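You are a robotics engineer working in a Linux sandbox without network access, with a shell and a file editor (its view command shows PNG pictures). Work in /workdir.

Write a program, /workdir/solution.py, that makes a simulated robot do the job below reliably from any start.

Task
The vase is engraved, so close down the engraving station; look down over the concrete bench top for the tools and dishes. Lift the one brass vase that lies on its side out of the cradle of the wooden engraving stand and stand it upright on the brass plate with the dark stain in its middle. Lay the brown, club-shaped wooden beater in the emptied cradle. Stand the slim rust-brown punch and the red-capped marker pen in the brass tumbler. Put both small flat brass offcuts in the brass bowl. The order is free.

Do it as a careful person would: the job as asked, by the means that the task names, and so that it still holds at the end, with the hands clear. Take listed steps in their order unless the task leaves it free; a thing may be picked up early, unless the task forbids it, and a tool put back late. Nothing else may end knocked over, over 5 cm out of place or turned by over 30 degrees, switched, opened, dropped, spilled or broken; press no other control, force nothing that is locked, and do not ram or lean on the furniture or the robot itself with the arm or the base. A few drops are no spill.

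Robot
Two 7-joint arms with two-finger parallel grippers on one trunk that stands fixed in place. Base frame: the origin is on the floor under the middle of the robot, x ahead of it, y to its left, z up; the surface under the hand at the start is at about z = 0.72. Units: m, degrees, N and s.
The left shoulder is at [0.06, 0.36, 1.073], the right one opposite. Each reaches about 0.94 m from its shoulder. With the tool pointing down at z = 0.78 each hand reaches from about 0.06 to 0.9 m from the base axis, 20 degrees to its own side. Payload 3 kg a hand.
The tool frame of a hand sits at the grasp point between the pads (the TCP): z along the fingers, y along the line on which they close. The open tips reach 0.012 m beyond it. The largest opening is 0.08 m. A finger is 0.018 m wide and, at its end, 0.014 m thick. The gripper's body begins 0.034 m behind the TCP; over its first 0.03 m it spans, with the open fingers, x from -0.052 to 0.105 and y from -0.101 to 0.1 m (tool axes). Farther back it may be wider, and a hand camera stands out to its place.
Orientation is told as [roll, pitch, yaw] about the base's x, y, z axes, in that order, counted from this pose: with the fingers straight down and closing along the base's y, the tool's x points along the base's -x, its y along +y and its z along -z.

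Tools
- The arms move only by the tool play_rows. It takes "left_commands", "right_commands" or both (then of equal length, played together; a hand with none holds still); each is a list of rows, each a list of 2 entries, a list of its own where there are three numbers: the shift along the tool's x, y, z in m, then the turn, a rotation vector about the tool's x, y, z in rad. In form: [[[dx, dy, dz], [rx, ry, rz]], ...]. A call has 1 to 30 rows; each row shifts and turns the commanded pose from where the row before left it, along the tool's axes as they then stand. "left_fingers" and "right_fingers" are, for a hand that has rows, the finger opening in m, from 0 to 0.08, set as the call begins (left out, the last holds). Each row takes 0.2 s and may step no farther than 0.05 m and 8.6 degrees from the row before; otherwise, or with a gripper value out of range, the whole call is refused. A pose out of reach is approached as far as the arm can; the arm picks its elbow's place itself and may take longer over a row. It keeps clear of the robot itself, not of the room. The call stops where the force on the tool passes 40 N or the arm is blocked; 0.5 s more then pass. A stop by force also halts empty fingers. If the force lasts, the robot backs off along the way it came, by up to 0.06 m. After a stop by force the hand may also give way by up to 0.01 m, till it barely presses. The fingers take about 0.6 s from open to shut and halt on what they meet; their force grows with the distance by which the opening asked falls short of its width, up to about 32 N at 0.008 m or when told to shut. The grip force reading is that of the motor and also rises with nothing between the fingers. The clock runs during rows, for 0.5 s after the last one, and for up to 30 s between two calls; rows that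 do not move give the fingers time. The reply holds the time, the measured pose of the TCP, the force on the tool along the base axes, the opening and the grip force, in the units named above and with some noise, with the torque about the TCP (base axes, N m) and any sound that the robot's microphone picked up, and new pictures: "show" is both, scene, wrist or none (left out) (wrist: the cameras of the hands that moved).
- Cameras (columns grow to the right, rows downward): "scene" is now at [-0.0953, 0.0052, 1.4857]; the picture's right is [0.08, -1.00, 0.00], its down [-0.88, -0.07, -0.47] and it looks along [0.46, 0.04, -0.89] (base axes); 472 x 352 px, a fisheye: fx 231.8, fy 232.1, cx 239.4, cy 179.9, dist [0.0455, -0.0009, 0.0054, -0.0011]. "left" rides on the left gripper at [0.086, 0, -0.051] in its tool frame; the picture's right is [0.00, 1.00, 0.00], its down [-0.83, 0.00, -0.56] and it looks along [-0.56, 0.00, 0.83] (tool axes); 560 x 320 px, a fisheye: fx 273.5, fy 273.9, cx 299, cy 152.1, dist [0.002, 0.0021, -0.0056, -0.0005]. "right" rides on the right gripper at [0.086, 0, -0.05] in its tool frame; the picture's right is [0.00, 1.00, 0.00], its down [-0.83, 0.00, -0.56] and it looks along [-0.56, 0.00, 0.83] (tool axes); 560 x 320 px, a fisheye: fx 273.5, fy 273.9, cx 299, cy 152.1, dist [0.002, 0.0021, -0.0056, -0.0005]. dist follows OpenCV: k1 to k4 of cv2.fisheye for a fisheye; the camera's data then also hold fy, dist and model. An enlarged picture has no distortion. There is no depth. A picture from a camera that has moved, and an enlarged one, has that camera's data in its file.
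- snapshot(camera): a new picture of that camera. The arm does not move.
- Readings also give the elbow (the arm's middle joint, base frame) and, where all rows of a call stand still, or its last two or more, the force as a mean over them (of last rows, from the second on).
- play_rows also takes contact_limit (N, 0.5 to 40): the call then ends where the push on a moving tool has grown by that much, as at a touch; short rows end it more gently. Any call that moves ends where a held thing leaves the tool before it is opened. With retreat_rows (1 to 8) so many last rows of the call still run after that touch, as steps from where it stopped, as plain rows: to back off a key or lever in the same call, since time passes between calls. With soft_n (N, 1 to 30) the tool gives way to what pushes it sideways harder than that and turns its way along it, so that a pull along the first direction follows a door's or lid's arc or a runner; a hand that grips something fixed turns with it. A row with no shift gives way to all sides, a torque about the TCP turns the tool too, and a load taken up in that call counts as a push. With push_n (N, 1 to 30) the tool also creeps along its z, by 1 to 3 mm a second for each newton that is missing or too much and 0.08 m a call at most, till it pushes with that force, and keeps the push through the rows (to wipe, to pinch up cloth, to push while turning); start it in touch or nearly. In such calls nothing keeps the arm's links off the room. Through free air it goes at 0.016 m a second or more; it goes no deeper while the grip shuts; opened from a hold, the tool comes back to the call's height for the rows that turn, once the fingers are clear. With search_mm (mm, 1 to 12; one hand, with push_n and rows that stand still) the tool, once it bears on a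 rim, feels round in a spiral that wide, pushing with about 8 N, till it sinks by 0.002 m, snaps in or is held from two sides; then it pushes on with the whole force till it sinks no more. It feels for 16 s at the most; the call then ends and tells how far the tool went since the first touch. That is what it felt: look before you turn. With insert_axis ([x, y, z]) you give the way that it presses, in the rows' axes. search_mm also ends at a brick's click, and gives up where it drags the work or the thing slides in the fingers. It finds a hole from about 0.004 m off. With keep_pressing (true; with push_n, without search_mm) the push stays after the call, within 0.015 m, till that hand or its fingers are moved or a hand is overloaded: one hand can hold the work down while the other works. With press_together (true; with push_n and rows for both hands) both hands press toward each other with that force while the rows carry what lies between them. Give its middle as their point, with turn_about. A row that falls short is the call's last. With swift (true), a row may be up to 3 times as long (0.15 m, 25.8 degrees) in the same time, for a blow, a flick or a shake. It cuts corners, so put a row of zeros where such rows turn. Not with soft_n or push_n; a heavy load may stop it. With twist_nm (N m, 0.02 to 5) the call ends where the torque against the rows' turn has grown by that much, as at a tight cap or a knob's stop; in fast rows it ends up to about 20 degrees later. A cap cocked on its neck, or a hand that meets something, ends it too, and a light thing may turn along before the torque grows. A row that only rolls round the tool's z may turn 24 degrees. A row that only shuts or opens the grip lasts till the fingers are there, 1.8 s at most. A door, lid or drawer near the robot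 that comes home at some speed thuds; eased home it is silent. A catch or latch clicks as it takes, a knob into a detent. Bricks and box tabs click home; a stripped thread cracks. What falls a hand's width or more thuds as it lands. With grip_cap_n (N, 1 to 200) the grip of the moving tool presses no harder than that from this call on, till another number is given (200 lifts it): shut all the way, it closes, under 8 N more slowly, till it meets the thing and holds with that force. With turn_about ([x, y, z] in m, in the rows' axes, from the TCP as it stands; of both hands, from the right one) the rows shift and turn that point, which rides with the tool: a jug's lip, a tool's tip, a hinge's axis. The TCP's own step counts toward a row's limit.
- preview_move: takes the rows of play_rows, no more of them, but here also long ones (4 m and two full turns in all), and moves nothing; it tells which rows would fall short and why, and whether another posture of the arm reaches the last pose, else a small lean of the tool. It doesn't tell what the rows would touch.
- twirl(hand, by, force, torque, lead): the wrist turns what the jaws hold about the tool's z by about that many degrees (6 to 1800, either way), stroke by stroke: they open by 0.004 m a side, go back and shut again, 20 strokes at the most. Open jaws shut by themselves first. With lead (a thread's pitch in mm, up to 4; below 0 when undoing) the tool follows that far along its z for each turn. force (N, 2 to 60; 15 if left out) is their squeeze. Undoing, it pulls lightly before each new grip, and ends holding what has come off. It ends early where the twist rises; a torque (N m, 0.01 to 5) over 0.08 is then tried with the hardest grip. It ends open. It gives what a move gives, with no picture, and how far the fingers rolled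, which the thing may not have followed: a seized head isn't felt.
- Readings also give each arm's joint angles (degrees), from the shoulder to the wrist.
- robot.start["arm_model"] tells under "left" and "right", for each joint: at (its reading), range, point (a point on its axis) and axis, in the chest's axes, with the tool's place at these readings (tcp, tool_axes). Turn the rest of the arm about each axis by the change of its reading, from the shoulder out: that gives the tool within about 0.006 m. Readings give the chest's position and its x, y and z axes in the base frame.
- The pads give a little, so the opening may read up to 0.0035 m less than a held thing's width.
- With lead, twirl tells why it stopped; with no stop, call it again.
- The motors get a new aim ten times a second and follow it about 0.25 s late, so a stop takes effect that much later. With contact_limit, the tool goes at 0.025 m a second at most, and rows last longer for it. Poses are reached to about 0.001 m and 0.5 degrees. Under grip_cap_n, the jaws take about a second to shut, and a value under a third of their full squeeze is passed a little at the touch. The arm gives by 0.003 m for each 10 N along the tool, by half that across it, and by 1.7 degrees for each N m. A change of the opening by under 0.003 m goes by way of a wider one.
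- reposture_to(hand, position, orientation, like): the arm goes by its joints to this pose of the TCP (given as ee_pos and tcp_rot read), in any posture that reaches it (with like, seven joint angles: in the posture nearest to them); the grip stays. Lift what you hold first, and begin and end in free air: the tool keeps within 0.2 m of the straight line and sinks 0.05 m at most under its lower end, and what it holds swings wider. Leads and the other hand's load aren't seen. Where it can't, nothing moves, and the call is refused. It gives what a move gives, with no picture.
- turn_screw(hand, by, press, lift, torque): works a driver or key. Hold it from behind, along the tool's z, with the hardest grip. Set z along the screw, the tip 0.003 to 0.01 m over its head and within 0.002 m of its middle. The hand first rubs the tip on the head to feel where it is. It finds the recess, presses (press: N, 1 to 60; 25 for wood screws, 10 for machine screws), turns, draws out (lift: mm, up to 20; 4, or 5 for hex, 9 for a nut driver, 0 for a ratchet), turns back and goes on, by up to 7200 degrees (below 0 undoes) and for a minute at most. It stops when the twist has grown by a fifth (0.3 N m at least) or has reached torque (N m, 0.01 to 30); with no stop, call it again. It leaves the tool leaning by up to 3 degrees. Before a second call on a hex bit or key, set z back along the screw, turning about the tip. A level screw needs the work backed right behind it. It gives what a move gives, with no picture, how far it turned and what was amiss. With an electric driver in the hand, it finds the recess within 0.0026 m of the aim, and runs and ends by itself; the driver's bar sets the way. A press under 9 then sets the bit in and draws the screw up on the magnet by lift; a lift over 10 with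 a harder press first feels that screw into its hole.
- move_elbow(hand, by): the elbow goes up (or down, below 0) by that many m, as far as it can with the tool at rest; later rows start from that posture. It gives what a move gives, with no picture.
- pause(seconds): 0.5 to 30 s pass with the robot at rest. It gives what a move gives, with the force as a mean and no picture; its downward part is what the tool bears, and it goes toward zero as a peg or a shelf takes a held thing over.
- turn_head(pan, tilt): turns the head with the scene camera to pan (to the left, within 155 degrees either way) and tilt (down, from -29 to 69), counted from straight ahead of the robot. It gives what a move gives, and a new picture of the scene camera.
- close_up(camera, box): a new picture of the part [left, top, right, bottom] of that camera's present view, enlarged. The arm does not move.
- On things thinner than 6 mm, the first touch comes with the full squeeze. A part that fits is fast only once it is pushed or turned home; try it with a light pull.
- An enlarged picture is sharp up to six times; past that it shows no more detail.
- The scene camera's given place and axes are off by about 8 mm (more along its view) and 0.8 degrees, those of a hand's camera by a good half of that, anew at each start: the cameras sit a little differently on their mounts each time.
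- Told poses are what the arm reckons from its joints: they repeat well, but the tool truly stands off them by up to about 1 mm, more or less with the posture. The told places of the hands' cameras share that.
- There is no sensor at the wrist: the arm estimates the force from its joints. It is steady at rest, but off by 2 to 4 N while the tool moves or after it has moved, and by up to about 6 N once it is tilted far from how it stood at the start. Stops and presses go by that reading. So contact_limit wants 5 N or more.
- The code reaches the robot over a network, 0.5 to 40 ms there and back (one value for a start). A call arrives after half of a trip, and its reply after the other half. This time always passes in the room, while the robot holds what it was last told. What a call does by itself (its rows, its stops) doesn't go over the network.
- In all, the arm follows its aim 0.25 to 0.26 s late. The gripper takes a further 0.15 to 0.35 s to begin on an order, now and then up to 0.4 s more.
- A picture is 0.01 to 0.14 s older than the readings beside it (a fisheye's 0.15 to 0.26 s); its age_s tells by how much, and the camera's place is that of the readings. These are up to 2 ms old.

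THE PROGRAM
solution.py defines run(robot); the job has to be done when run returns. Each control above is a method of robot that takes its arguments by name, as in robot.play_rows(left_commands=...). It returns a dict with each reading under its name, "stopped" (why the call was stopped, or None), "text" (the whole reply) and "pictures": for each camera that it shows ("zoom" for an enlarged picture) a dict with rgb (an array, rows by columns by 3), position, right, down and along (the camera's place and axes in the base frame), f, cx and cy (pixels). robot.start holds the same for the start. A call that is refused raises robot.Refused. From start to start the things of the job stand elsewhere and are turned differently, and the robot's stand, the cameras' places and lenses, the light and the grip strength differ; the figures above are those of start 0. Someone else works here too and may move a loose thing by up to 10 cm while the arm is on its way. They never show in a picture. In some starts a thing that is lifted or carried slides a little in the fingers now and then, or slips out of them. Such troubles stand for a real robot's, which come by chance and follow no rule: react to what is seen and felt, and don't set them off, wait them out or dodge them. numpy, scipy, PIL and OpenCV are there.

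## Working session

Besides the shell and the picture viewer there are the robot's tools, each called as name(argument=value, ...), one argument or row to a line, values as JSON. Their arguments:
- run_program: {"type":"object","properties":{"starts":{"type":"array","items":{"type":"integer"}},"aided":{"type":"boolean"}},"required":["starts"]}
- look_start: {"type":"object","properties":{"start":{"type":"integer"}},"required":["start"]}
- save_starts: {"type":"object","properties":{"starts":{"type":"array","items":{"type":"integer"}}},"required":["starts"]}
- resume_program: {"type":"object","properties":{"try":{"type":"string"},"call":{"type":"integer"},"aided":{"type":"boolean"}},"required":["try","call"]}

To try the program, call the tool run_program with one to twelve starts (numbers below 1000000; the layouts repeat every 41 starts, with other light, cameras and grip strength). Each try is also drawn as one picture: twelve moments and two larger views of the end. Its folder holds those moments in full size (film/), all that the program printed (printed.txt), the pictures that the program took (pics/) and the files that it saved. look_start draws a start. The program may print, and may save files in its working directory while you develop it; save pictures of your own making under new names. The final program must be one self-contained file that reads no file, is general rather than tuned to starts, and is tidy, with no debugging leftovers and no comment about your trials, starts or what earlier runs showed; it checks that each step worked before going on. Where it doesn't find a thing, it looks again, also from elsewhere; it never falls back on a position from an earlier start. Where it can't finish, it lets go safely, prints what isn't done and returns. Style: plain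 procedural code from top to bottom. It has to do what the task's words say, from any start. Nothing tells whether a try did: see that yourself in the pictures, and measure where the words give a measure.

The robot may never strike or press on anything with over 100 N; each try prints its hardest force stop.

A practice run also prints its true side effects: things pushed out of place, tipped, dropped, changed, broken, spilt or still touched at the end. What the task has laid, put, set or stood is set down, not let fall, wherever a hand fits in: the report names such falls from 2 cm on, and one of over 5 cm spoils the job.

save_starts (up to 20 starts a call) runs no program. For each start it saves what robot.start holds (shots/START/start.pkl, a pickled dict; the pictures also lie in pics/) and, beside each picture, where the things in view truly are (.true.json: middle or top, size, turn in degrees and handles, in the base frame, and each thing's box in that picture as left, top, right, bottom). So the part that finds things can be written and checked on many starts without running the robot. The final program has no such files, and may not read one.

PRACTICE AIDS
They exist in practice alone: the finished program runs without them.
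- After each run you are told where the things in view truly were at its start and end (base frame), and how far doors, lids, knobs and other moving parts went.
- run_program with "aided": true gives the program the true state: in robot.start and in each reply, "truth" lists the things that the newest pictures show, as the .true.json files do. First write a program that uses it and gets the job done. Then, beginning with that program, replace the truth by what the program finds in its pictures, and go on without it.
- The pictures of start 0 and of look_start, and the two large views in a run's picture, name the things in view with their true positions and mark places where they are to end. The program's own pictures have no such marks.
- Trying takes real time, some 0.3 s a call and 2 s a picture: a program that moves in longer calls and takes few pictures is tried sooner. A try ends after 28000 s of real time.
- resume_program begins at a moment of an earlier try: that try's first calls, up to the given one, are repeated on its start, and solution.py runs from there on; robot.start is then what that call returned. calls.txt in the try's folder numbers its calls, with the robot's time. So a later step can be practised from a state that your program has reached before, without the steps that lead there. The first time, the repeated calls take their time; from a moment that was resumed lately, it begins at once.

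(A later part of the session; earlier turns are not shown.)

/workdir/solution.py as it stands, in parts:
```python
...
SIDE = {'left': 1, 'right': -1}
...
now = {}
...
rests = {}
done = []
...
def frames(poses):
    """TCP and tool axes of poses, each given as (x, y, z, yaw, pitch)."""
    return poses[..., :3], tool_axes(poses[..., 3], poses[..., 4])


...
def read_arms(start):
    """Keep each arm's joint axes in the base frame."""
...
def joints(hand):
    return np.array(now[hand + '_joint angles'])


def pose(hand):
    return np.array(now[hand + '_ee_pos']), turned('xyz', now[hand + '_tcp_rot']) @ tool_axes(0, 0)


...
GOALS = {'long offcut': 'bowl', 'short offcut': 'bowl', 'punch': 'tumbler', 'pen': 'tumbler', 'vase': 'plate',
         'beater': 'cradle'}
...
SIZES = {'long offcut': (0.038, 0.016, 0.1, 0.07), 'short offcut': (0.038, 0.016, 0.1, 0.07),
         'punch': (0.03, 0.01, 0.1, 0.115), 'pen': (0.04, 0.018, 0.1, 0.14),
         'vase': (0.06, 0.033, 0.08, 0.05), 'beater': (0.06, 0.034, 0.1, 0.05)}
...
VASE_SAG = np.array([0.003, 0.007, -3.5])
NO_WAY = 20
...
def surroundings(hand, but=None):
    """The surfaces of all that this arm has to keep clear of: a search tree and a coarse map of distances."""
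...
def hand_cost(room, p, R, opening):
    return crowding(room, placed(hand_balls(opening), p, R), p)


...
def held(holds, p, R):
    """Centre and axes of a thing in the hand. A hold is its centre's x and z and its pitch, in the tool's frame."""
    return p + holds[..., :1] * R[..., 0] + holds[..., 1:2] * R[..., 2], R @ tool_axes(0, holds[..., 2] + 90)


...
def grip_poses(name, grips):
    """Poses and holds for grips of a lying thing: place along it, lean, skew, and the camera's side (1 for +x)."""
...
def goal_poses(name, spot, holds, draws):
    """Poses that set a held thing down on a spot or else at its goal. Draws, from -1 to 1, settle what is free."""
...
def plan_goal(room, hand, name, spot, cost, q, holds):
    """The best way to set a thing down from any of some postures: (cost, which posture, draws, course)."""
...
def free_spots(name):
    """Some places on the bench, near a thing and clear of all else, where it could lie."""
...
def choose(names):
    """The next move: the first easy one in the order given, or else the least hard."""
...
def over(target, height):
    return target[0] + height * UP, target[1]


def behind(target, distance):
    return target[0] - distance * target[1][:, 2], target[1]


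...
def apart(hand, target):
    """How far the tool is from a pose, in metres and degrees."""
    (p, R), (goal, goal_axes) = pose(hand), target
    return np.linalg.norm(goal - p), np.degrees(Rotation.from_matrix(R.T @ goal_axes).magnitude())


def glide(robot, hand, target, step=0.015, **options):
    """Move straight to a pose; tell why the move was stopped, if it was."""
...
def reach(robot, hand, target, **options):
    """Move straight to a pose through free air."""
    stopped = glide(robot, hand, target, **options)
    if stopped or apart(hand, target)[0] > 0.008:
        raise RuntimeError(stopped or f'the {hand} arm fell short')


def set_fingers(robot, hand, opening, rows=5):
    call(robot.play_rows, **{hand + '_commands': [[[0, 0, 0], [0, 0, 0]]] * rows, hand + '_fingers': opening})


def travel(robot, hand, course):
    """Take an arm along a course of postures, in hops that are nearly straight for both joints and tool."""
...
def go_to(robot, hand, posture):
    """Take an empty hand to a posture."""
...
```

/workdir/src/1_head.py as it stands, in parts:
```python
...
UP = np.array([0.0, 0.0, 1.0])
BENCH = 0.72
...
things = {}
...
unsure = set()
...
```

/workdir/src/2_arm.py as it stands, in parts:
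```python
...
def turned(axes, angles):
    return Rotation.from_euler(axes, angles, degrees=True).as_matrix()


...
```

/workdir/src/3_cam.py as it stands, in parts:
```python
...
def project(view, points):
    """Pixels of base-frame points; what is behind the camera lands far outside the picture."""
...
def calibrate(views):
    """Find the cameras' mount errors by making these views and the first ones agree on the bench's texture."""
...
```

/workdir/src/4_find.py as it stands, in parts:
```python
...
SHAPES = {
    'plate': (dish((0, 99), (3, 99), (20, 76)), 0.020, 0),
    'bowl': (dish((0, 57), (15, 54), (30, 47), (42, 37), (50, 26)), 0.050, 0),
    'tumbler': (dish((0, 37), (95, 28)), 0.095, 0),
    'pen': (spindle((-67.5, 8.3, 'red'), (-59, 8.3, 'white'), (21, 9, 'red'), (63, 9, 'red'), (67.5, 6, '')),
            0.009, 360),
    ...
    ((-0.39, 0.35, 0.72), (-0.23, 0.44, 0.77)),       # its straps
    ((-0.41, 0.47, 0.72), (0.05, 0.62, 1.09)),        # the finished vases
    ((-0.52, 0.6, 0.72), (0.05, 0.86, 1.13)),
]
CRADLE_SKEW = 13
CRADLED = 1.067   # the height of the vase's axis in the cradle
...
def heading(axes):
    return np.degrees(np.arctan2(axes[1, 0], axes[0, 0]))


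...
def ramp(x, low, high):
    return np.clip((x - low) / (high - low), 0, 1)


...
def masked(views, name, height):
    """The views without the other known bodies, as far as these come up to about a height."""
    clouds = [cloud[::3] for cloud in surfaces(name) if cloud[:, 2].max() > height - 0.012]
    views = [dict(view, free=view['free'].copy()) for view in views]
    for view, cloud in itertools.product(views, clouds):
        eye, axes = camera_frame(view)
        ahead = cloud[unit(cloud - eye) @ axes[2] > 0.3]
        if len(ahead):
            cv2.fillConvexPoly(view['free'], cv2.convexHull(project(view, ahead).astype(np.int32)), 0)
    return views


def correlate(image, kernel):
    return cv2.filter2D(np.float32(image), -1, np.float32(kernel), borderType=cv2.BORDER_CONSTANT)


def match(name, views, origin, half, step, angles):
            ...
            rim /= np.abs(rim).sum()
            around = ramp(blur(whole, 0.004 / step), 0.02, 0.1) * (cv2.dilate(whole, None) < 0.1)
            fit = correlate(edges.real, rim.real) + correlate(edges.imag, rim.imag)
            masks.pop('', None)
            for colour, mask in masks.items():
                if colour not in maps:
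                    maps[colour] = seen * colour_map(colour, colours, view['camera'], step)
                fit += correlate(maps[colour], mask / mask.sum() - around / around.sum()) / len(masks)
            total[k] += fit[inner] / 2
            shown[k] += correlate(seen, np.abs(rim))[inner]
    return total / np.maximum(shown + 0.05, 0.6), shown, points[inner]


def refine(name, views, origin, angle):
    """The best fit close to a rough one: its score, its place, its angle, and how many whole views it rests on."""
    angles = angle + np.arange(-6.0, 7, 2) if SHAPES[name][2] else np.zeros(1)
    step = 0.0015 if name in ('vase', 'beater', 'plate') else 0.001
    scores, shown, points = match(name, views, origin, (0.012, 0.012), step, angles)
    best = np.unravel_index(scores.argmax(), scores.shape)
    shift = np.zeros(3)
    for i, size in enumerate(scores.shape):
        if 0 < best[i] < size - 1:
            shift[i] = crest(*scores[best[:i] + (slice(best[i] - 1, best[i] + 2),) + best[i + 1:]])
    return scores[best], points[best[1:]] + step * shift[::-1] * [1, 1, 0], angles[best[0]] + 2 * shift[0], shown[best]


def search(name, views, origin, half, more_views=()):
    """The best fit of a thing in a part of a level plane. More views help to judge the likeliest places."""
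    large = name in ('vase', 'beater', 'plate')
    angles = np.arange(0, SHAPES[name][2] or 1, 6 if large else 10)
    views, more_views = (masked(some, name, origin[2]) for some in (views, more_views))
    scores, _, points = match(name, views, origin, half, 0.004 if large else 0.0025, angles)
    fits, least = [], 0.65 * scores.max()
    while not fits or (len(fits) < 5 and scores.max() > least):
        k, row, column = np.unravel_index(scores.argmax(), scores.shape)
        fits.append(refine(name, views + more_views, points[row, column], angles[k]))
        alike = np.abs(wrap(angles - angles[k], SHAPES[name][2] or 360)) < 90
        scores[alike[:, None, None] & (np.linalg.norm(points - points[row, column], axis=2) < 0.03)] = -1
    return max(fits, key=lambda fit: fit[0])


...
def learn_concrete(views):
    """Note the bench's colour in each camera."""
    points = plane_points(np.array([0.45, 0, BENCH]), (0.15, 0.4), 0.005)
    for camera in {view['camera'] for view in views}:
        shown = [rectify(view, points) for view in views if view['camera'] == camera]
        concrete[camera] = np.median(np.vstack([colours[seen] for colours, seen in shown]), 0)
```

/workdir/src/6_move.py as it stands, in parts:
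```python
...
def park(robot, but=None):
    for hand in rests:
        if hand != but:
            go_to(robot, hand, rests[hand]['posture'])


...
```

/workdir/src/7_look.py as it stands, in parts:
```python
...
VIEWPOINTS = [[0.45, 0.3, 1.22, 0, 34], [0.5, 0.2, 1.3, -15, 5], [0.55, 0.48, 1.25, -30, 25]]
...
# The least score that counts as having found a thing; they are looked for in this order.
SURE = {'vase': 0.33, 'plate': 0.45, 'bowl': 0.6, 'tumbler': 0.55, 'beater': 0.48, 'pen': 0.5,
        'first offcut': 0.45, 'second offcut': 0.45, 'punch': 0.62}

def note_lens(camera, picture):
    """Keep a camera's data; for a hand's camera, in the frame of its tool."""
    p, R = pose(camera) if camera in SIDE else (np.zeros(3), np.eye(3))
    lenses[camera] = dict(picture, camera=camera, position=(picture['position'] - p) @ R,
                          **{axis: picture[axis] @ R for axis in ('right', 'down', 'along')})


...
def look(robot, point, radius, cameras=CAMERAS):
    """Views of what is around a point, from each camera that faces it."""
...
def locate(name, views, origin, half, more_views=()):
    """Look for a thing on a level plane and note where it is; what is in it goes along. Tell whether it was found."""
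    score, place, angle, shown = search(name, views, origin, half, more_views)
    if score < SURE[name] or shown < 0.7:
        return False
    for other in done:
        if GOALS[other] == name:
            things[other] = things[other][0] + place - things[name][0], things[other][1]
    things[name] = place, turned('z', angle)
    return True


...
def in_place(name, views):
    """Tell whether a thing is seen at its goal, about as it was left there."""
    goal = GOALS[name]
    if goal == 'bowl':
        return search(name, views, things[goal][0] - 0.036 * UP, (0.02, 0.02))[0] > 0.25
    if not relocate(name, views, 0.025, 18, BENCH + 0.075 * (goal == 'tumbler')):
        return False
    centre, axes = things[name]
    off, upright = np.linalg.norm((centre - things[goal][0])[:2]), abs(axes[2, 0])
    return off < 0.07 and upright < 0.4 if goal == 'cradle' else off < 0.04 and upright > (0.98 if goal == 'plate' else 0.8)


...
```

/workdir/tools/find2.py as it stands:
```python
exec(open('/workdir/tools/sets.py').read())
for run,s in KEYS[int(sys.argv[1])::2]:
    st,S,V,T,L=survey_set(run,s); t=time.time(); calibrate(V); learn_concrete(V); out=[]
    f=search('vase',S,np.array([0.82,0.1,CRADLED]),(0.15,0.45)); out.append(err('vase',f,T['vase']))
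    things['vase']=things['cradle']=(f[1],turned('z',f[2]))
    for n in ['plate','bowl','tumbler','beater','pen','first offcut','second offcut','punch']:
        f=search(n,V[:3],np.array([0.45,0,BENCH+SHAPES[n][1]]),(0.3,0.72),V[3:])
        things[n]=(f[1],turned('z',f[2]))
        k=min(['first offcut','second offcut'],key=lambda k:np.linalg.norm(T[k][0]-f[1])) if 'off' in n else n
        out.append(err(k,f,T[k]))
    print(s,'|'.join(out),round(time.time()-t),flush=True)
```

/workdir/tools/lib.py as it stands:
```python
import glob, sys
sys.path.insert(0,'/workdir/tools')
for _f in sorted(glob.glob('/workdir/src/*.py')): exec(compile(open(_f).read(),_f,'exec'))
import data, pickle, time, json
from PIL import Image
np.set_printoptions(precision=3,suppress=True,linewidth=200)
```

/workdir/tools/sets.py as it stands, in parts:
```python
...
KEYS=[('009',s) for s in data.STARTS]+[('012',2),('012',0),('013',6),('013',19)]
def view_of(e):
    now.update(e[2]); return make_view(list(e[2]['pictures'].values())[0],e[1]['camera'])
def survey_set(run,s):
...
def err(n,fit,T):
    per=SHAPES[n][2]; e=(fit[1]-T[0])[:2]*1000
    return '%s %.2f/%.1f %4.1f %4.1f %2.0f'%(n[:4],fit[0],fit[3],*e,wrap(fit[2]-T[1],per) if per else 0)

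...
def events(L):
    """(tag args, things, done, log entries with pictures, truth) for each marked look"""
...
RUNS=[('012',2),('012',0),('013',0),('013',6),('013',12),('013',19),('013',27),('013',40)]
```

```bash
cd /workdir && cat > /tmp/c.py <<'E'
exec(open('/workdir/tools/sets.py').read())
for run,s in RUNS[2:]:
    st,S,V,T,L=survey_set(run,s); r=calibrate(V); learn_concrete(V); o=[]
    for a,th,dn,P,TR in events(L):
        if a[0] not in('after','goal') or 'offcut' not in a[1]: continue
        views=[view_of(e) for e in P]; n=a[1]
        if a[0]=='goal': empty=views; continue
        c,ax=th[n]; c=c+[0,0,0.002+0.007*(len(dn)-1)]
        o.append('%.2f/%.1f (%.2f, %.2f)'%(*refine(n,views,c,heading(ax))[::3],refine(n,empty,c,heading(ax))[0],refine(n,V,c,heading(ax))[0]))
    print(s,*o,flush=True)
E
cat > /tmp/d.py <<'E'
exec(open('/workdir/tools/sets.py').read())
for run,s in KEYS:
    st,S,V,T,L=survey_set(run,s); calibrate(V); learn_concrete(V); out=[]
    for n,(c,a) in T.items():
        c=c.copy()
        if n in SHAPES and n!='vase': c[2]=BENCH+SHAPES[n][1]
        things[n]=(c,turned('z',a))
    for n in ['vase','plate','bowl','tumbler','beater','pen','first offcut','punch']:
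        SHAPES['x']=SHAPES[n]; things['x']=things[n]
        f=search(n,V[:3],np.array([0.5,0,BENCH+SHAPES[n][1]]),(0.34,0.72),V[3:]); d=f[1]-T['cradle'][0]
        out.append('%s %.2f/%.1f %.2f %.2f'%(n[:4],f[0],f[3],d[0],d[1]))
    print(s,'|'.join(out),flush=True)
E
export OMP_NUM_THREADS=1 OPENBLAS_NUM_THREADS=1; python3 /tmp/c.py > /tmp/f0 2>&1 & python3 /tmp/d.py > /tmp/f1 2>&1; wait; cat /tmp/f0 /tmp/f1
```

```text
0 0.19/1.9 (0.09, 0.08) 0.16/2.9 (0.09, 0.05)
6 0.17/2.2 (0.05, 0.05) 0.19/2.1 (0.14, 0.05)
12 0.28/1.5 (0.05, 0.03) 0.17/2.1 (0.15, 0.03)
19 0.19/3.0 (0.07, 0.05) 0.17/3.0 (0.10, 0.04)
27 0.26/2.0 (0.07, 0.06) 0.17/2.5 (0.01, 0.06)
40 0.26/2.1 (0.09, 0.05) 0.20/3.0 (0.05, 0.05)
12 vase 0.21/3.1 -0.26 -0.16|plat 0.32/1.8 -0.31 -0.23|bowl 0.42/1.3 -0.50 -0.44|tumb 0.31/2.8 -0.51 -0.44|beat 0.31/1.8 -0.25 0.23|pen 0.24/2.3 -0.64 0.26|firs 0.47/0.6 -0.05 0.43|punc 0.62/0.9 -0.20 0.21
7 vase 0.19/3.1 -0.31 -0.15|plat 0.30/2.2 -0.31 -0.23|bowl 0.44/1.0 -0.43 -0.59|tumb 0.28/2.0 -0.41 -0.58|beat 0.33/1.4 -0.33 0.20|pen 0.36/0.6 -0.31 0.20|firs 0.50/0.9 -0.05 0.43|punc 0.55/0.7 -0.36 0.19
20 vase 0.16/2.7 -0.20 -0.21|plat 0.31/1.4 -0.24 -0.30|bowl 0.42/1.3 -0.53 -0.41|tumb 0.30/2.9 -0.53 -0.40|beat 0.33/1.6 -0.29 0.10|pen 0.41/1.5 -0.50 0.09|firs 0.53/1.0 -0.05 0.44|punc 0.84/1.7 -0.30 0.16
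24 vase 0.29/0.6 -0.15 0.42|plat 0.37/1.4 -0.33 -0.32|bowl 0.43/0.7 -0.08 0.46|tumb 0.34/0.8 -0.10 0.43|beat 0.38/1.2 -0.17 0.27|pen 0.37/2.7 -0.58 0.32|firs 0.48/1.5 -0.08 0.45|punc 0.76/1.3 -0.17 0.33
27 vase 0.21/3.6 -0.31 -0.19|plat 0.33/1.9 -0.25 -0.25|bowl 0.39/2.0 -0.53 -0.37|tumb 0.32/1.1 -0.38 0.04|beat 0.31/0.9 -0.29 0.02|pen 0.39/1.3 -0.57 0.31|firs 0.41/1.5 -0.48 -0.59|punc 0.70/1.8 -0.32 0.08
13 vase 0.27/0.5 -0.15 0.48|plat 0.32/1.4 -0.31 -0.23|bowl 0.38/0.7 -0.07 0.47|tumb 0.38/1.6 -0.49 -0.57|beat 0.32/1.6 -0.47 0.18|pen 0.27/2.2 -0.64 0.42|firs 0.44/1.6 -0.08 0.45|punc 0.62/0.6 -0.24 -0.60
15 vase 0.19/0.5 0.03 -0.12|plat 0.29/1.5 -0.31 -0.22|bowl 0.39/1.2 -0.43 -0.60|tumb 0.31/1.1 -0.37 -0.01|beat 0.26/2.3 -0.60 -0.04|pen 0.38/1.5 -0.21 -1.05|firs 0.42/1.0 -0.23 -0.17|punc 0.65/0.6 -0.31 0.15
40 vase 0.19/3.6 -0.25 -0.36|plat 0.30/2.4 -0.31 -0.31|bowl 0.40/1.5 -0.53 -0.53|tumb 0.37/2.8 -0.55 -0.54|beat 0.34/1.0 -0.43 0.14|pen 0.43/1.4 -0.38 -0.09|firs 0.36/1.6 -0.42 -0.08|punc 0.64/1.0 -0.37 0.12
8 vase 0.21/2.6 -0.36 -0.37|plat 0.34/1.5 -0.27 -0.38|bowl 0.41/1.3 -0.49 -0.45|tumb 0.32/2.8 -0.51 -0.45|beat 0.37/1.3 -0.34 0.18|pen 0.39/2.0 -0.58 0.31|firs 0.39/1.5 -0.43 -0.02|punc 0.78/1.1 -0.41 0.16
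34 vase 0.19/3.6 -0.24 -0.28|plat 0.33/1.9 -0.30 -0.33|bowl 0.39/1.2 -0.51 -0.48|tumb 0.34/1.2 -0.55 0.06|beat 0.40/1.4 -0.35 0.18|pen 0.36/0.7 -0.40 0.17|firs 0.39/1.2 -0.39 -0.60|punc 0.72/1.1 -0.41 0.16
2 vase 0.24/2.2 -0.20 -0.16|plat 0.29/1.6 -0.23 -0.26|bowl 0.38/1.0 -0.47 -0.46|tumb 0.32/2.6 -0.48 -0.45|beat 0.31/1.3 -0.34 0.18|pen 0.38/1.3 -0.51 0.08|firs 0.46/0.8 -0.07 0.44|punc 0.60/0.8 -0.37 0.16
0 vase 0.18/3.6 -0.41 -0.12|plat 0.29/2.1 -0.35 -0.20|bowl 0.41/1.2 -0.52 -0.48|tumb 0.32/0.9 -0.37 0.04|beat 0.37/1.4 -0.35 0.18|pen 0.26/2.3 -0.63 0.24|firs 0.42/1.5 -0.28 -0.13|punc 0.74/1.2 -0.41 0.16
6 vase 0.21/3.0 -0.22 -0.17|plat 0.30/2.0 -0.26 -0.26|bowl 0.43/1.4 -0.45 -0.52|tumb 0.36/1.2 -0.37 -0.02|beat 0.40/1.4 -0.35 0.18|pen 0.37/0.8 -0.40 0.17|firs 0.39/1.9 -0.42 -0.34|punc 0.73/1.2 -0.39 0.16
19 vase 0.21/3.2 -0.27 -0.14|plat 0.27/1.9 -0.31 -0.23|bowl 0.40/1.3 -0.43 -0.43|tumb 0.33/1.0 -0.40 0.10|beat 0.32/1.7 -0.29 0.20|pen 0.26/2.5 -0.64 0.22|firs 0.39/1.2 -0.28 -0.14|punc 0.60/1.0 -0.24 0.18
```

```bash
cd /workdir && python3 - <<'E'
s=open('src/4_find.py').read()
s=s.replace("""            total[k] += fit[inner] / 2
            shown[k] += correlate(seen, np.abs(rim))[inner]
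""","""            share = correlate(seen, np.abs(rim))[inner]
            weight = 1 if name in LARGE else ramp(share, 0.5, 0.9)
            total[k] += weight * fit[inner] / 2
            shown[k] += weight * share
""")
s=s.replace("name in ('vase', 'beater', 'plate') else 0.001","name in LARGE else 0.001")
s=s.replace("""    large = name in ('vase', 'beater', 'plate')
    angles = np.arange(0, SHAPES[name][2] or 1, 6 if large else 10)""","""    angles = np.arange(0, SHAPES[name][2] or 1, 6 if name in LARGE else 10)""").replace("0.004 if large else","0.004 if name in LARGE else")
s=s.replace("CRADLE_SKEW = 13","LARGE = ('vase', 'beater', 'plate', 'bowl', 'tumbler')\nCRADLE_SKEW = 13")
s=s.replace("""            cv2.fillConvexPoly(view['free'], cv2.convexHull(project(view, ahead).astype(np.int32)), 0)
""","""            hull = cv2.convexHull(project(view, ahead).astype(np.int32))
            cv2.fillConvexPoly(view['free'], hull, 0)
            cv2.polylines(view['free'], [hull], True, 0, int(0.008 * view['f'] / np.linalg.norm(ahead.mean(0) - eye)) + 1)
""")
open('src/4_find.py','w').write(s)
s=open('src/7_look.py').read()
s=s.replace("return search(name, views, things[goal][0] - 0.036 * UP, (0.02, 0.02))[0] > 0.25","return refine(name, views, things[name][0], heading(things[name][1]))[0] > 0.11")
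open('src/7_look.py','w').write(s)
s=open('tools/find2.py').read()
s=s.replace("KEYS[int(sys.argv[1])::2]","KEYS").replace("""    f=search('vase',S,np.array([0.82,0.1,CRADLED]),(0.15,0.45)); out.append(err('vase',f,T['vase']))
    things['vase']=things['cradle']=(f[1],turned('z',f[2]))""","""    things['vase']=things['cradle']=(T['vase'][0],turned('z',13))""").replace("[0.45,0,BENCH+SHAPES[n][1]]),(0.3,0.72)","[0.5,0,BENCH+SHAPES[n][1]]),(0.34,0.72)")
open('tools/find2.py','w').write(s)
E
sed -i "s/\['vase','plate','bowl','tumbler','beater','pen','first offcut','punch'\]/['pen','first offcut','punch']/" /tmp/d.py
export OMP_NUM_THREADS=1 OPENBLAS_NUM_THREADS=1; python3 tools/find2.py > /tmp/f0 2>&1 & python3 /tmp/d.py > /tmp/f1 2>&1; wait; cat /tmp/f0 /tmp/f1
```

```text
12 plat 0.79/4.0 -2.3 -1.0  0|bowl 0.90/3.0 -1.4 -1.8  0|tumb 0.82/3.1 -1.5  0.1  0|beat 0.67/3.0 -1.9  0.9  0|pen 0.74/3.0 -0.8 -0.9 -0|firs 0.67/3.0 -0.2 -1.8 -0|seco 0.62/4.0 -2.5  0.2 -1|punc 0.85/3.0 -1.9 -1.1  0 25
7 plat 0.66/4.1 -1.4  2.1  0|bowl 0.86/2.0  0.5  5.0  0|tumb 0.77/3.8 -0.3  2.0  0|beat 0.71/3.0 -3.2 -2.0  0|pen 0.74/3.7 -0.4  0.3  0|firs 0.70/3.0 -0.9  4.7  0|seco 0.60/3.0  1.1  2.1  1|punc 0.81/4.9  0.0 -0.5  0 23
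20 plat 0.70/3.3 -0.5 -0.5  0|bowl 0.91/3.0 -0.3 -1.5  0|tumb 0.82/2.8 -0.0  0.4  0|beat 0.69/3.3  1.2 -1.1 -1|pen 0.74/3.6 -1.7  0.2  1|firs 0.68/3.0  0.6 -0.2  0|seco 0.63/4.0 -1.4 -1.8 -0|punc 0.82/4.6 -0.7 -0.1  0 23
24 plat 0.76/3.0  0.1 -0.8  0|bowl 0.92/2.7  1.6 -1.0  0|tumb 0.81/2.8 -0.1 -0.9  0|beat 0.67/2.1  1.1 -1.8 -1|pen 0.71/4.1 -0.7 -0.2 -0|firs 0.73/2.0  2.3 -0.3  1|seco 0.63/4.0 -0.2 -1.3  0|punc 0.86/4.8 -0.1 -1.0  0 23
27 plat 0.77/4.1 -3.3  0.6  0|bowl 0.89/4.5 -1.2  0.8  0|tumb 0.80/3.0 -1.3 -1.2  0|beat 0.70/2.8 -0.1 -2.8 -1|pen 0.81/2.0 -0.9 -0.2 -0|firs 0.70/3.0 -0.9  1.7  1|seco 0.60/4.0 -0.9  2.4  0|punc 0.82/3.0 -1.4 -0.6  0 22
13 plat 0.75/3.0 -1.4 -1.0  0|bowl 0.98/1.3 -1.2 -3.2  0|tumb 0.80/2.9 -0.5 -0.1  0|beat 0.70/3.9  0.4  0.7  0|pen 0.77/5.0 -1.6  0.5 -0|firs 0.66/2.0 -0.7 -1.6 -0|seco 0.64/3.0 -2.6 -1.2  1|punc 0.82/4.2 -1.4  0.1  0 25
15 plat 0.68/3.7 -1.6 -0.2  0|bowl 0.87/3.3  0.2 -0.5  0|tumb 0.82/2.6 -1.4  0.2  0|beat 0.63/1.5  1.1 -0.3  0|pen 0.78/2.0 -2.2  0.5  0|firs 0.64/5.0 -0.7 -0.0  0|seco 0.62/5.0  1.4  1.6  1|punc 0.83/2.8 -1.7 -0.4  0 21
40 plat 0.72/4.1 -1.2 -1.3  0|bowl 0.89/4.1 -0.3 -1.4  0|tumb 0.73/2.3 -0.8 -0.5  0|beat 0.70/2.0 -1.6 -1.7 -1|pen 0.73/3.0 -0.4 -2.6 -0|firs 0.69/4.0  0.2 -1.3  0|seco 0.61/4.0 -1.3 -2.3  1|punc 0.82/2.4 -1.1 -2.2  0 21
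8 plat 0.72/3.5 -2.2 -1.4  0|bowl 0.91/3.0 -0.8 -1.2  0|tumb 0.87/2.7 -0.1 -0.1  0|beat 0.69/3.0  1.9  0.2 -0|pen 0.76/2.0 -0.1 -1.9  1|firs 0.70/3.0 -0.3 -1.2  1|seco 0.67/4.0 -1.1 -1.5  1|punc 0.84/3.6 -1.2 -0.2  0 23
34 plat 0.74/4.1 -0.9  0.2  0|bowl 0.88/3.0  1.6  0.1  0|tumb 0.78/2.9 -1.5 -2.7  0|beat 0.69/3.0 -0.5 -1.5  0|pen 0.76/3.0 -1.8 -0.7 -0|firs 0.71/3.0  1.5  2.0  0|seco 0.56/4.0 -0.5 -0.5 -0|punc 0.83/4.0 -1.3 -1.9  0 23
2 plat 0.69/3.7 -1.1 -0.7  0|bowl 0.92/2.8  0.1 -1.2  0|tumb 0.77/3.5  0.5  0.6  0|beat 0.70/3.0  1.8 -0.4  0|pen 0.67/4.0  1.3  0.2 -1|firs 0.72/2.0  0.2 -0.9 -0|seco 0.59/4.0  0.0 -0.6 -2|punc 0.85/4.9 -0.3 -1.2  0 25
0 plat 0.72/4.7 -0.3 -0.1  0|bowl 0.90/3.0  0.7  1.1  0|tumb 0.85/2.7  0.2 -0.5  0|beat 0.70/3.0  2.5 -1.1 -0|pen 0.77/3.0  1.0 -1.9 -0|firs 0.65/3.0  0.0  0.3 -1|seco 0.65/5.0 -0.2 -1.0  0|punc 0.85/4.0  0.1 -0.4 -0 26
6 plat 0.71/4.3 -0.8 -2.0  0|bowl 0.90/3.0  1.3 -3.3  0|tumb 0.83/2.8 -0.0 -1.9  0|beat 0.68/3.0  1.1 -1.5  0|pen 0.74/3.0  0.3 -1.1  0|firs 0.62/4.0  0.7 -2.5  1|seco 0.60/4.2  0.2 -4.7 -0|punc 0.83/4.0 -0.7 -2.7  0 24
19 plat 0.72/4.1 -1.2  0.6  0|bowl 0.90/3.0  0.2 -0.5  0|tumb 0.84/2.9 -0.6  1.4  0|beat 0.65/3.0 -1.6  1.8 -0|pen 0.74/3.9 -0.9 -0.3 -1|seco 0.62/4.2 -0.4  0.2 -1|firs 0.60/2.0  0.3 -1.2  1|punc 0.85/4.0 -1.2  0.6  0 25
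12 pen 0.28/2.1 -0.64 0.22|firs 0.32/3.0 -0.27 -0.61|punc 0.40/2.1 -0.27 -0.64
7 pen 0.35/2.0 -0.57 0.32|firs 0.29/2.0 -0.27 -0.60|punc 0.39/2.0 -0.60 0.23
20 pen 0.42/0.6 -0.58 -0.39|firs 0.36/0.5 -0.05 0.43|punc 0.35/2.0 -0.61 0.17
24 pen 0.28/2.0 -0.64 0.32|firs 0.46/1.0 -0.08 0.44|punc 0.49/0.5 -0.18 0.34
27 pen 0.41/1.0 -0.57 0.30|firs 0.33/0.7 -0.21 -0.99|punc 0.62/0.6 -0.32 0.08
13 pen 0.30/2.0 -0.64 0.40|firs 0.44/1.0 -0.08 0.44|punc 0.44/0.5 -0.40 -0.22
15 pen 0.38/1.0 -0.21 -1.05|firs 0.33/0.7 -0.20 -1.09|punc 0.30/2.0 -0.60 -0.72
40 pen 0.41/1.2 -0.59 -0.47|firs 0.31/0.8 -0.20 -1.10|punc 0.51/2.3 -0.61 -0.52
8 pen 0.24/2.0 -0.69 0.12|firs 0.31/3.0 -0.27 -0.61|punc 0.43/0.6 -0.36 -0.34
34 pen 0.42/1.9 -0.58 0.31|firs 0.27/3.0 -0.26 -0.60|punc 0.48/0.6 -0.41 0.16
2 pen 0.19/2.0 -0.61 -0.53|firs 0.47/0.6 -0.07 0.43|punc 0.35/2.3 -0.60 0.25
0 pen 0.31/2.0 -0.63 0.22|firs 0.30/3.0 -0.27 -0.61|punc 0.44/0.7 -0.28 -0.12
6 pen 0.38/1.9 -0.57 0.31|firs 0.27/3.0 -0.26 -0.61|punc 0.52/0.7 -0.41 0.16
19 pen 0.32/2.0 -0.64 0.21|firs 0.32/2.5 -0.27 -0.61|punc 0.40/0.9 -0.40 -0.21
```

```bash
cd /workdir && python3 - <<'E'
s=open('src/7_look.py').read()
s=s.replace("""'beater': 0.48, 'pen': 0.5,
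        'first offcut': 0.45, 'second offcut': 0.45, 'punch': 0.62}""","""'beater': 0.48, 'pen': 0.52,
        'first offcut': 0.45, 'second offcut': 0.45, 'punch': 0.62}""")
s=s.replace("if score < SURE[name] or shown < 0.7:","if score < SURE[name] + 0.06 * (name in done) or shown < 0.7:")
open('src/7_look.py','w').write(s)
s=open('src/4_find.py').read()
s=s.replace("((-0.41, 0.47, 0.72), (0.05, 0.62, 1.09)), ","((-0.41, 0.46, 0.72), (0.05, 0.62, 1.09)), ")
s=s.replace("    ((-0.52, 0.6, 0.72)","    ((-0.14, 0.42, 0.72), (0.0, 0.5, 0.85)),\n    ((-0.52, 0.6, 0.72)")
open('src/4_find.py','w').write(s)
E
cat > src/8_job.py <<'E'


# ------------------------------------------------------------------- the job

def gripped(name, hand):
    width = SIZES[name][1]
    return 0.5 * width < now[hand + '_width'] < width + 0.012 and now[hand + '_grip_force'] > 5


def check_grip(name, hand):
    if not gripped(name, hand):
        raise RuntimeError(f'the {name} is not in the fingers')


def take(robot, plan):
    """Look at a thing from close by, grip it and lift it. Give its hold, or None if the plan no longer fits."""
    name, hand = plan['name'], plan['hand']
    opening, _, rise, _ = SIZES[name]
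    cost = hand_cost(surroundings(hand, but=name), *frames(grip_poses(name, plan['grip'][None])[0][0]), opening)
    set_fingers(robot, hand, opening, rows=1)
    go_to(robot, hand, plan['posture'])
    if name not in look_around(robot, hand, things[name][0])[1]:
        raise RuntimeError(f'the {name} is not where it was')
    poses, holds = grip_poses(name, plan['grip'][None])
    target = frames(poses[0])
    way, turn = apart(hand, over(target, rise))
    if way > 0.02 or turn > 12 or hand_cost(surroundings(hand, but=name), *target, opening) > 2 * cost + 2:
        return None
    reach(robot, hand, over(target, rise * 0.8))
    try:
        if not glide(robot, hand, over(target, 0.008), contact_limit=8):
            glide(robot, hand, target, step=0.0016, contact_limit=8)
        if apart(hand, target)[0] > 0.006:
            raise RuntimeError(f'the hand did not get down to the {name}')
        set_fingers(robot, hand, 0, rows=6)
        for height, step in ((0.015, 0.005), (rise, 0.015)):
            check_grip(name, hand)
            reach(robot, hand, over(target, height), step=step)
        check_grip(name, hand)
    except RuntimeError:
        if gripped(name, hand):
            glide(robot, hand, target, contact_limit=8)
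        set_fingers(robot, hand, opening)
        glide(robot, hand, over(target, rise), contact_limit=10)
        raise
    return holds[0] + VASE_SAG * (name == 'vase')


def let_go(robot, name, hand):
    """Open the fingers just enough, and draw back along them."""
    width = SIZES[name][1]
    set_fingers(robot, hand, width + (0.024 if width > 0.03 else 0.011))
    reach(robot, hand, behind(pose(hand), 0.07), step=0.01)


def set_down(robot, name, hand, hold, spot):
    """Carry a thing over a spot or else its goal, look at both, and lower it till it touches. Tell whether it rests.

    The hold is kept up to date in place."""
    _, width, _, drop = SIZES[name]
    goal = GOALS[name]
    room = surroundings(hand, but=name)
    cost, _, draws, course = plan_goal(room, hand, name, spot, np.zeros(1), joints(hand)[None], hold[None], thorough=True)
    if cost > NO_WAY:
        return False
    travel(robot, hand, course)
    check_grip(name, hand)
    things[name] = held(hold, *pose(hand))
    views, found = look_around(robot, hand, (things[name][0] + (spot or things[goal])[0]) / 2, but=name)
    if goal != 'bowl':
        hold[:] = measure_hold(name, hand, hold, views)
    target = frames(goal_poses(name, spot, hold[None], draws[None])[0])
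    way, turn = apart(hand, over(target, drop))
    if way > 0.03 or turn > 15 or hand_cost(surroundings(hand, but=name), *target, width + 0.014) > NO_WAY:
        return False
    if not spot and goal not in found + ['cradle']:
        return False
    reach(robot, hand, over(target, drop))
    if not glide(robot, hand, over(target, 0.012), contact_limit=6):
        glide(robot, hand, over(target, 0 if goal == 'bowl' and not spot else -0.015), step=0.0012, contact_limit=5)
    if gripped(name, hand) and pose(hand)[0][2] < target[0][2] + 0.02:
        return True
    set_fingers(robot, hand, 0 if gripped(name, hand) else width + 0.014, rows=3)
    reach(robot, hand, over(target, drop))
    return False


def carry_out(robot, plan):
    """Make one move and check it. A thing that cannot be brought to its goal is laid on a free spot."""
    name, hand, spot = plan['name'], plan['hand'], plan['spot']
    park(robot, but=hand)
    hold = take(robot, plan)
    if hold is None:
        return
    for attempt in range(9):
        try:
            if set_down(robot, name, hand, hold, spot):
                break
        except RuntimeError as trouble:
            print(trouble)
        if not gripped(name, hand):
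            del things[name]
            raise RuntimeError(f'the {name} slipped out of the fingers')
        if attempt >= 3:
            spot = free_spots(name)[attempt - 3]
    else:
        p, R = pose(hand)
        glide(robot, hand, (np.array([p[0], p[1], BENCH]), R), contact_limit=6)
        things[name] = held(hold, *pose(hand))
        let_go(robot, name, hand)
        raise RuntimeError(f'the {name} was lowered where the hand stood')
    things[name] = held(hold, *pose(hand))
    let_go(robot, name, hand)
    if spot:
        things[name] = things[name][0] * [1, 1, 0] + spot[0] * UP, turned('z', heading(things[name][1]))
        return
    if GOALS[name] == 'bowl':
        things[name][0][2] = BENCH + 0.015 + 0.007 * sum(GOALS[other] == 'bowl' for other in done)
    done.append(name)
    if not in_place(name, look(robot, things[name][0], 0.2)):
        unsure.add(name)
        raise RuntimeError(f'the {name} is not seen in its place')


def work(robot):
    """Move one thing after another; look over the bench at first, after each mishap, and at the end."""
    tries = dict.fromkeys(GOALS, 0)
    looks, fresh = 0, False
    while True:
        looked_enough = looks >= len(VIEWPOINTS)
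        plan = dict(cost=np.inf)
        if 'cradle' in things and (looked_enough or set(SHAPES) <= set(things)):
            plan = choose([name for name, goal in GOALS.items() if name not in done and tries[name] < 8
                           and name in things and goal in things and (name != 'beater' or 'vase' in done)])
        if plan['cost'] < NO_WAY:
            tries[plan['name']] += 1
            fresh = False
            try:
                carry_out(robot, plan)
                continue
            except RuntimeError as trouble:
                print(trouble)
                looks = 0
        elif fresh and (looked_enough or len(done) == len(GOALS)):
            return
        park(robot)
        survey(robot, VIEWPOINTS[looks % len(VIEWPOINTS) if len(done) < len(GOALS) else 0])
        looks, fresh = looks + 1, True


def run(robot):
    now.update(robot.start)
    read_arms(robot.start)
    for hand in SIDE:
        note_lens(hand, robot.start['pictures'][hand])
    try:
        work(robot)
    except (RuntimeError, robot.Refused) as trouble:
        print(trouble)
    for name, goal in GOALS.items():
        if name not in done:
            print(f'Not done: the {name} is not in its place, the {goal}.')
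        elif name in unsure:
            print(f'Not sure: the {name} was let go at the {goal} but is not seen there.')
E
cat > dev/log1.py <<'E'


# ---- dev: logging only (truth is printed, never used)
import pickle, time, traceback
KEYS={'unfinished brass vase':'vase','tarnished brass plate':'plate','wooden beater':'beater','marker pen':'pen','brass tumbler':'tumbler','engraving punch':'punch','brass bowl':'bowl','stand cradle':'cradle'}
TRUE={}; LOG=[]; _call=call; _print=print; WATCH={}
def say(*a): _print('%.0f'%now['t'],*[np.round(x,3).tolist() if isinstance(x,(np.ndarray,float)) else x for x in a],flush=True)
def print(*a): say('!!',*[str(x)[:110] for x in a])
def call(control,**a):
    try: r=_call(control,**a)
    except Exception as e:
        say('REFUSED',str(e)[:40]); raise
    seen={}
    for t in r.get('truth') or []:
        k=KEYS.get(t['name'])
        if t['name']=='brass offcut': k='first offcut' if t['size'][0]>0.05 else 'second offcut'
        if k: seen[k]=t
    for k,t in seen.items():
        if k in TRUE and k not in WATCH.get('free',()) and 'centre' in t:
            d=np.subtract(t['centre'],TRUE[k]['centre'])
            if np.linalg.norm(d)>0.008 and k not in done: say('TRUE MOVE',k,d,t['tilt'])
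    TRUE.update(seen)
    LOG.append(('call',a,{k:v for k,v in r.items() if k not in('text','truth')},seen))
    if r['stopped'] and 'as much as was asked' not in r['stopped']: say('STOP',r['stopped'][:90])
    return r
def mark(*a): LOG.append(('mark',a,dict(things),list(done)))
def tr(n):
    ks=[k for k in TRUE if k==n or ('offcut' in k and 'offcut' in n)]
    return min((TRUE[k] for k in ks),key=lambda t:np.linalg.norm(np.subtract(t.get('centre',t.get('top')),things[n][0])),default=None)
def off(n):
    t=tr(n)
    return 0 if t is None else np.linalg.norm(np.subtract(t.get('centre',t.get('top')),things[n][0])[:2])*1000
def wrap_(f,before=None,after=None):
    def g(*a,**k):
        if before: before(*a,**k)
        r=f(*a,**k)
        if after: after(r,*a,**k)
        return r
    return g
def a_survey(r,robot,v):
    mark('end'); say('survey',' '.join('%s:%.0f'%(n[:4],off(n)) for n in things),'MISSING' if set(SHAPES)-set(things) else '',*(set(SHAPES)-set(things)),*unsure)
survey=wrap_(survey,lambda *a:mark('survey'),a_survey)
def a_around(r,robot,hand,point,but=None):
    mark('end'); bad=['%s:%.0f'%(n,off(n)) for n in things if n not in done and n!=but and off(n)>6]
    if bad: say('OFF',*bad)
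    if but and GOALS[but] not in r[1]+['cradle'] and not WATCH['spot']: say('goal unseen',but)
look_around=wrap_(look_around,lambda robot,hand,point,but=None:mark('goal' if but else 'around',WATCH['name'],hand,WATCH.get('hold'),WATCH.get('spot')),a_around)
def b_carry(robot,plan):
    WATCH.update(name=plan['name'],free=[k for k in TRUE if k==plan['name'] or ('offcut' in k and 'offcut' in plan['name'])],spot=plan['spot'])
    say('>',plan['name'],plan['hand'],'SPOT' if plan['spot'] else '','%.1f'%plan['cost'],(plan['grip']*[1000,1,1,1]).round().astype(int),'real %.0f'%(time.time()-WATCH['t0']))
carry_out=wrap_(carry_out,b_carry)
set_down=wrap_(set_down,lambda robot,name,hand,hold,spot:WATCH.update(hold=hold.copy(),spot=spot),lambda r,robot,name,*a:r or say('again',name))
def a_hold(r,name,hand,hold,views):
    t=tr(name)
    if t:
        e0,e1=[np.linalg.norm(held(h,*pose(hand))[0]-t['centre'])*1000 for h in(hold,r)]
        if max(e0,e1)>5: say('hold',name,'%.0f->%.0f'%(e0,e1),'dp %.0f'%(r[2]-hold[2]),now[hand+'_width'])
measure_hold=wrap_(measure_hold,None,a_hold)
_in_place=in_place
def in_place(name,views):
    r=_in_place(name,views); t=tr(name)
    if not r or off(name)>8: say('in_place',name,r,'%.0f'%off(name),t and (t['centre'],t['tilt']))
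    return r
let_go=wrap_(let_go,None,lambda r,robot,name,hand:mark('after',name))
_run=run
def run(robot):
    WATCH['t0']=time.time()
    try: _run(robot)
    except Exception: _print(traceback.format_exc()[-900:])
    finally:
        mark('end'); pickle.dump((robot.start,LOG),open('log.pkl','wb')); say('real %.0f'%(time.time()-WATCH['t0']),len(done))
E
cat src/*.py dev/log1.py > solution.py && python3 -c "import solution"
```

```text
(no output)
```

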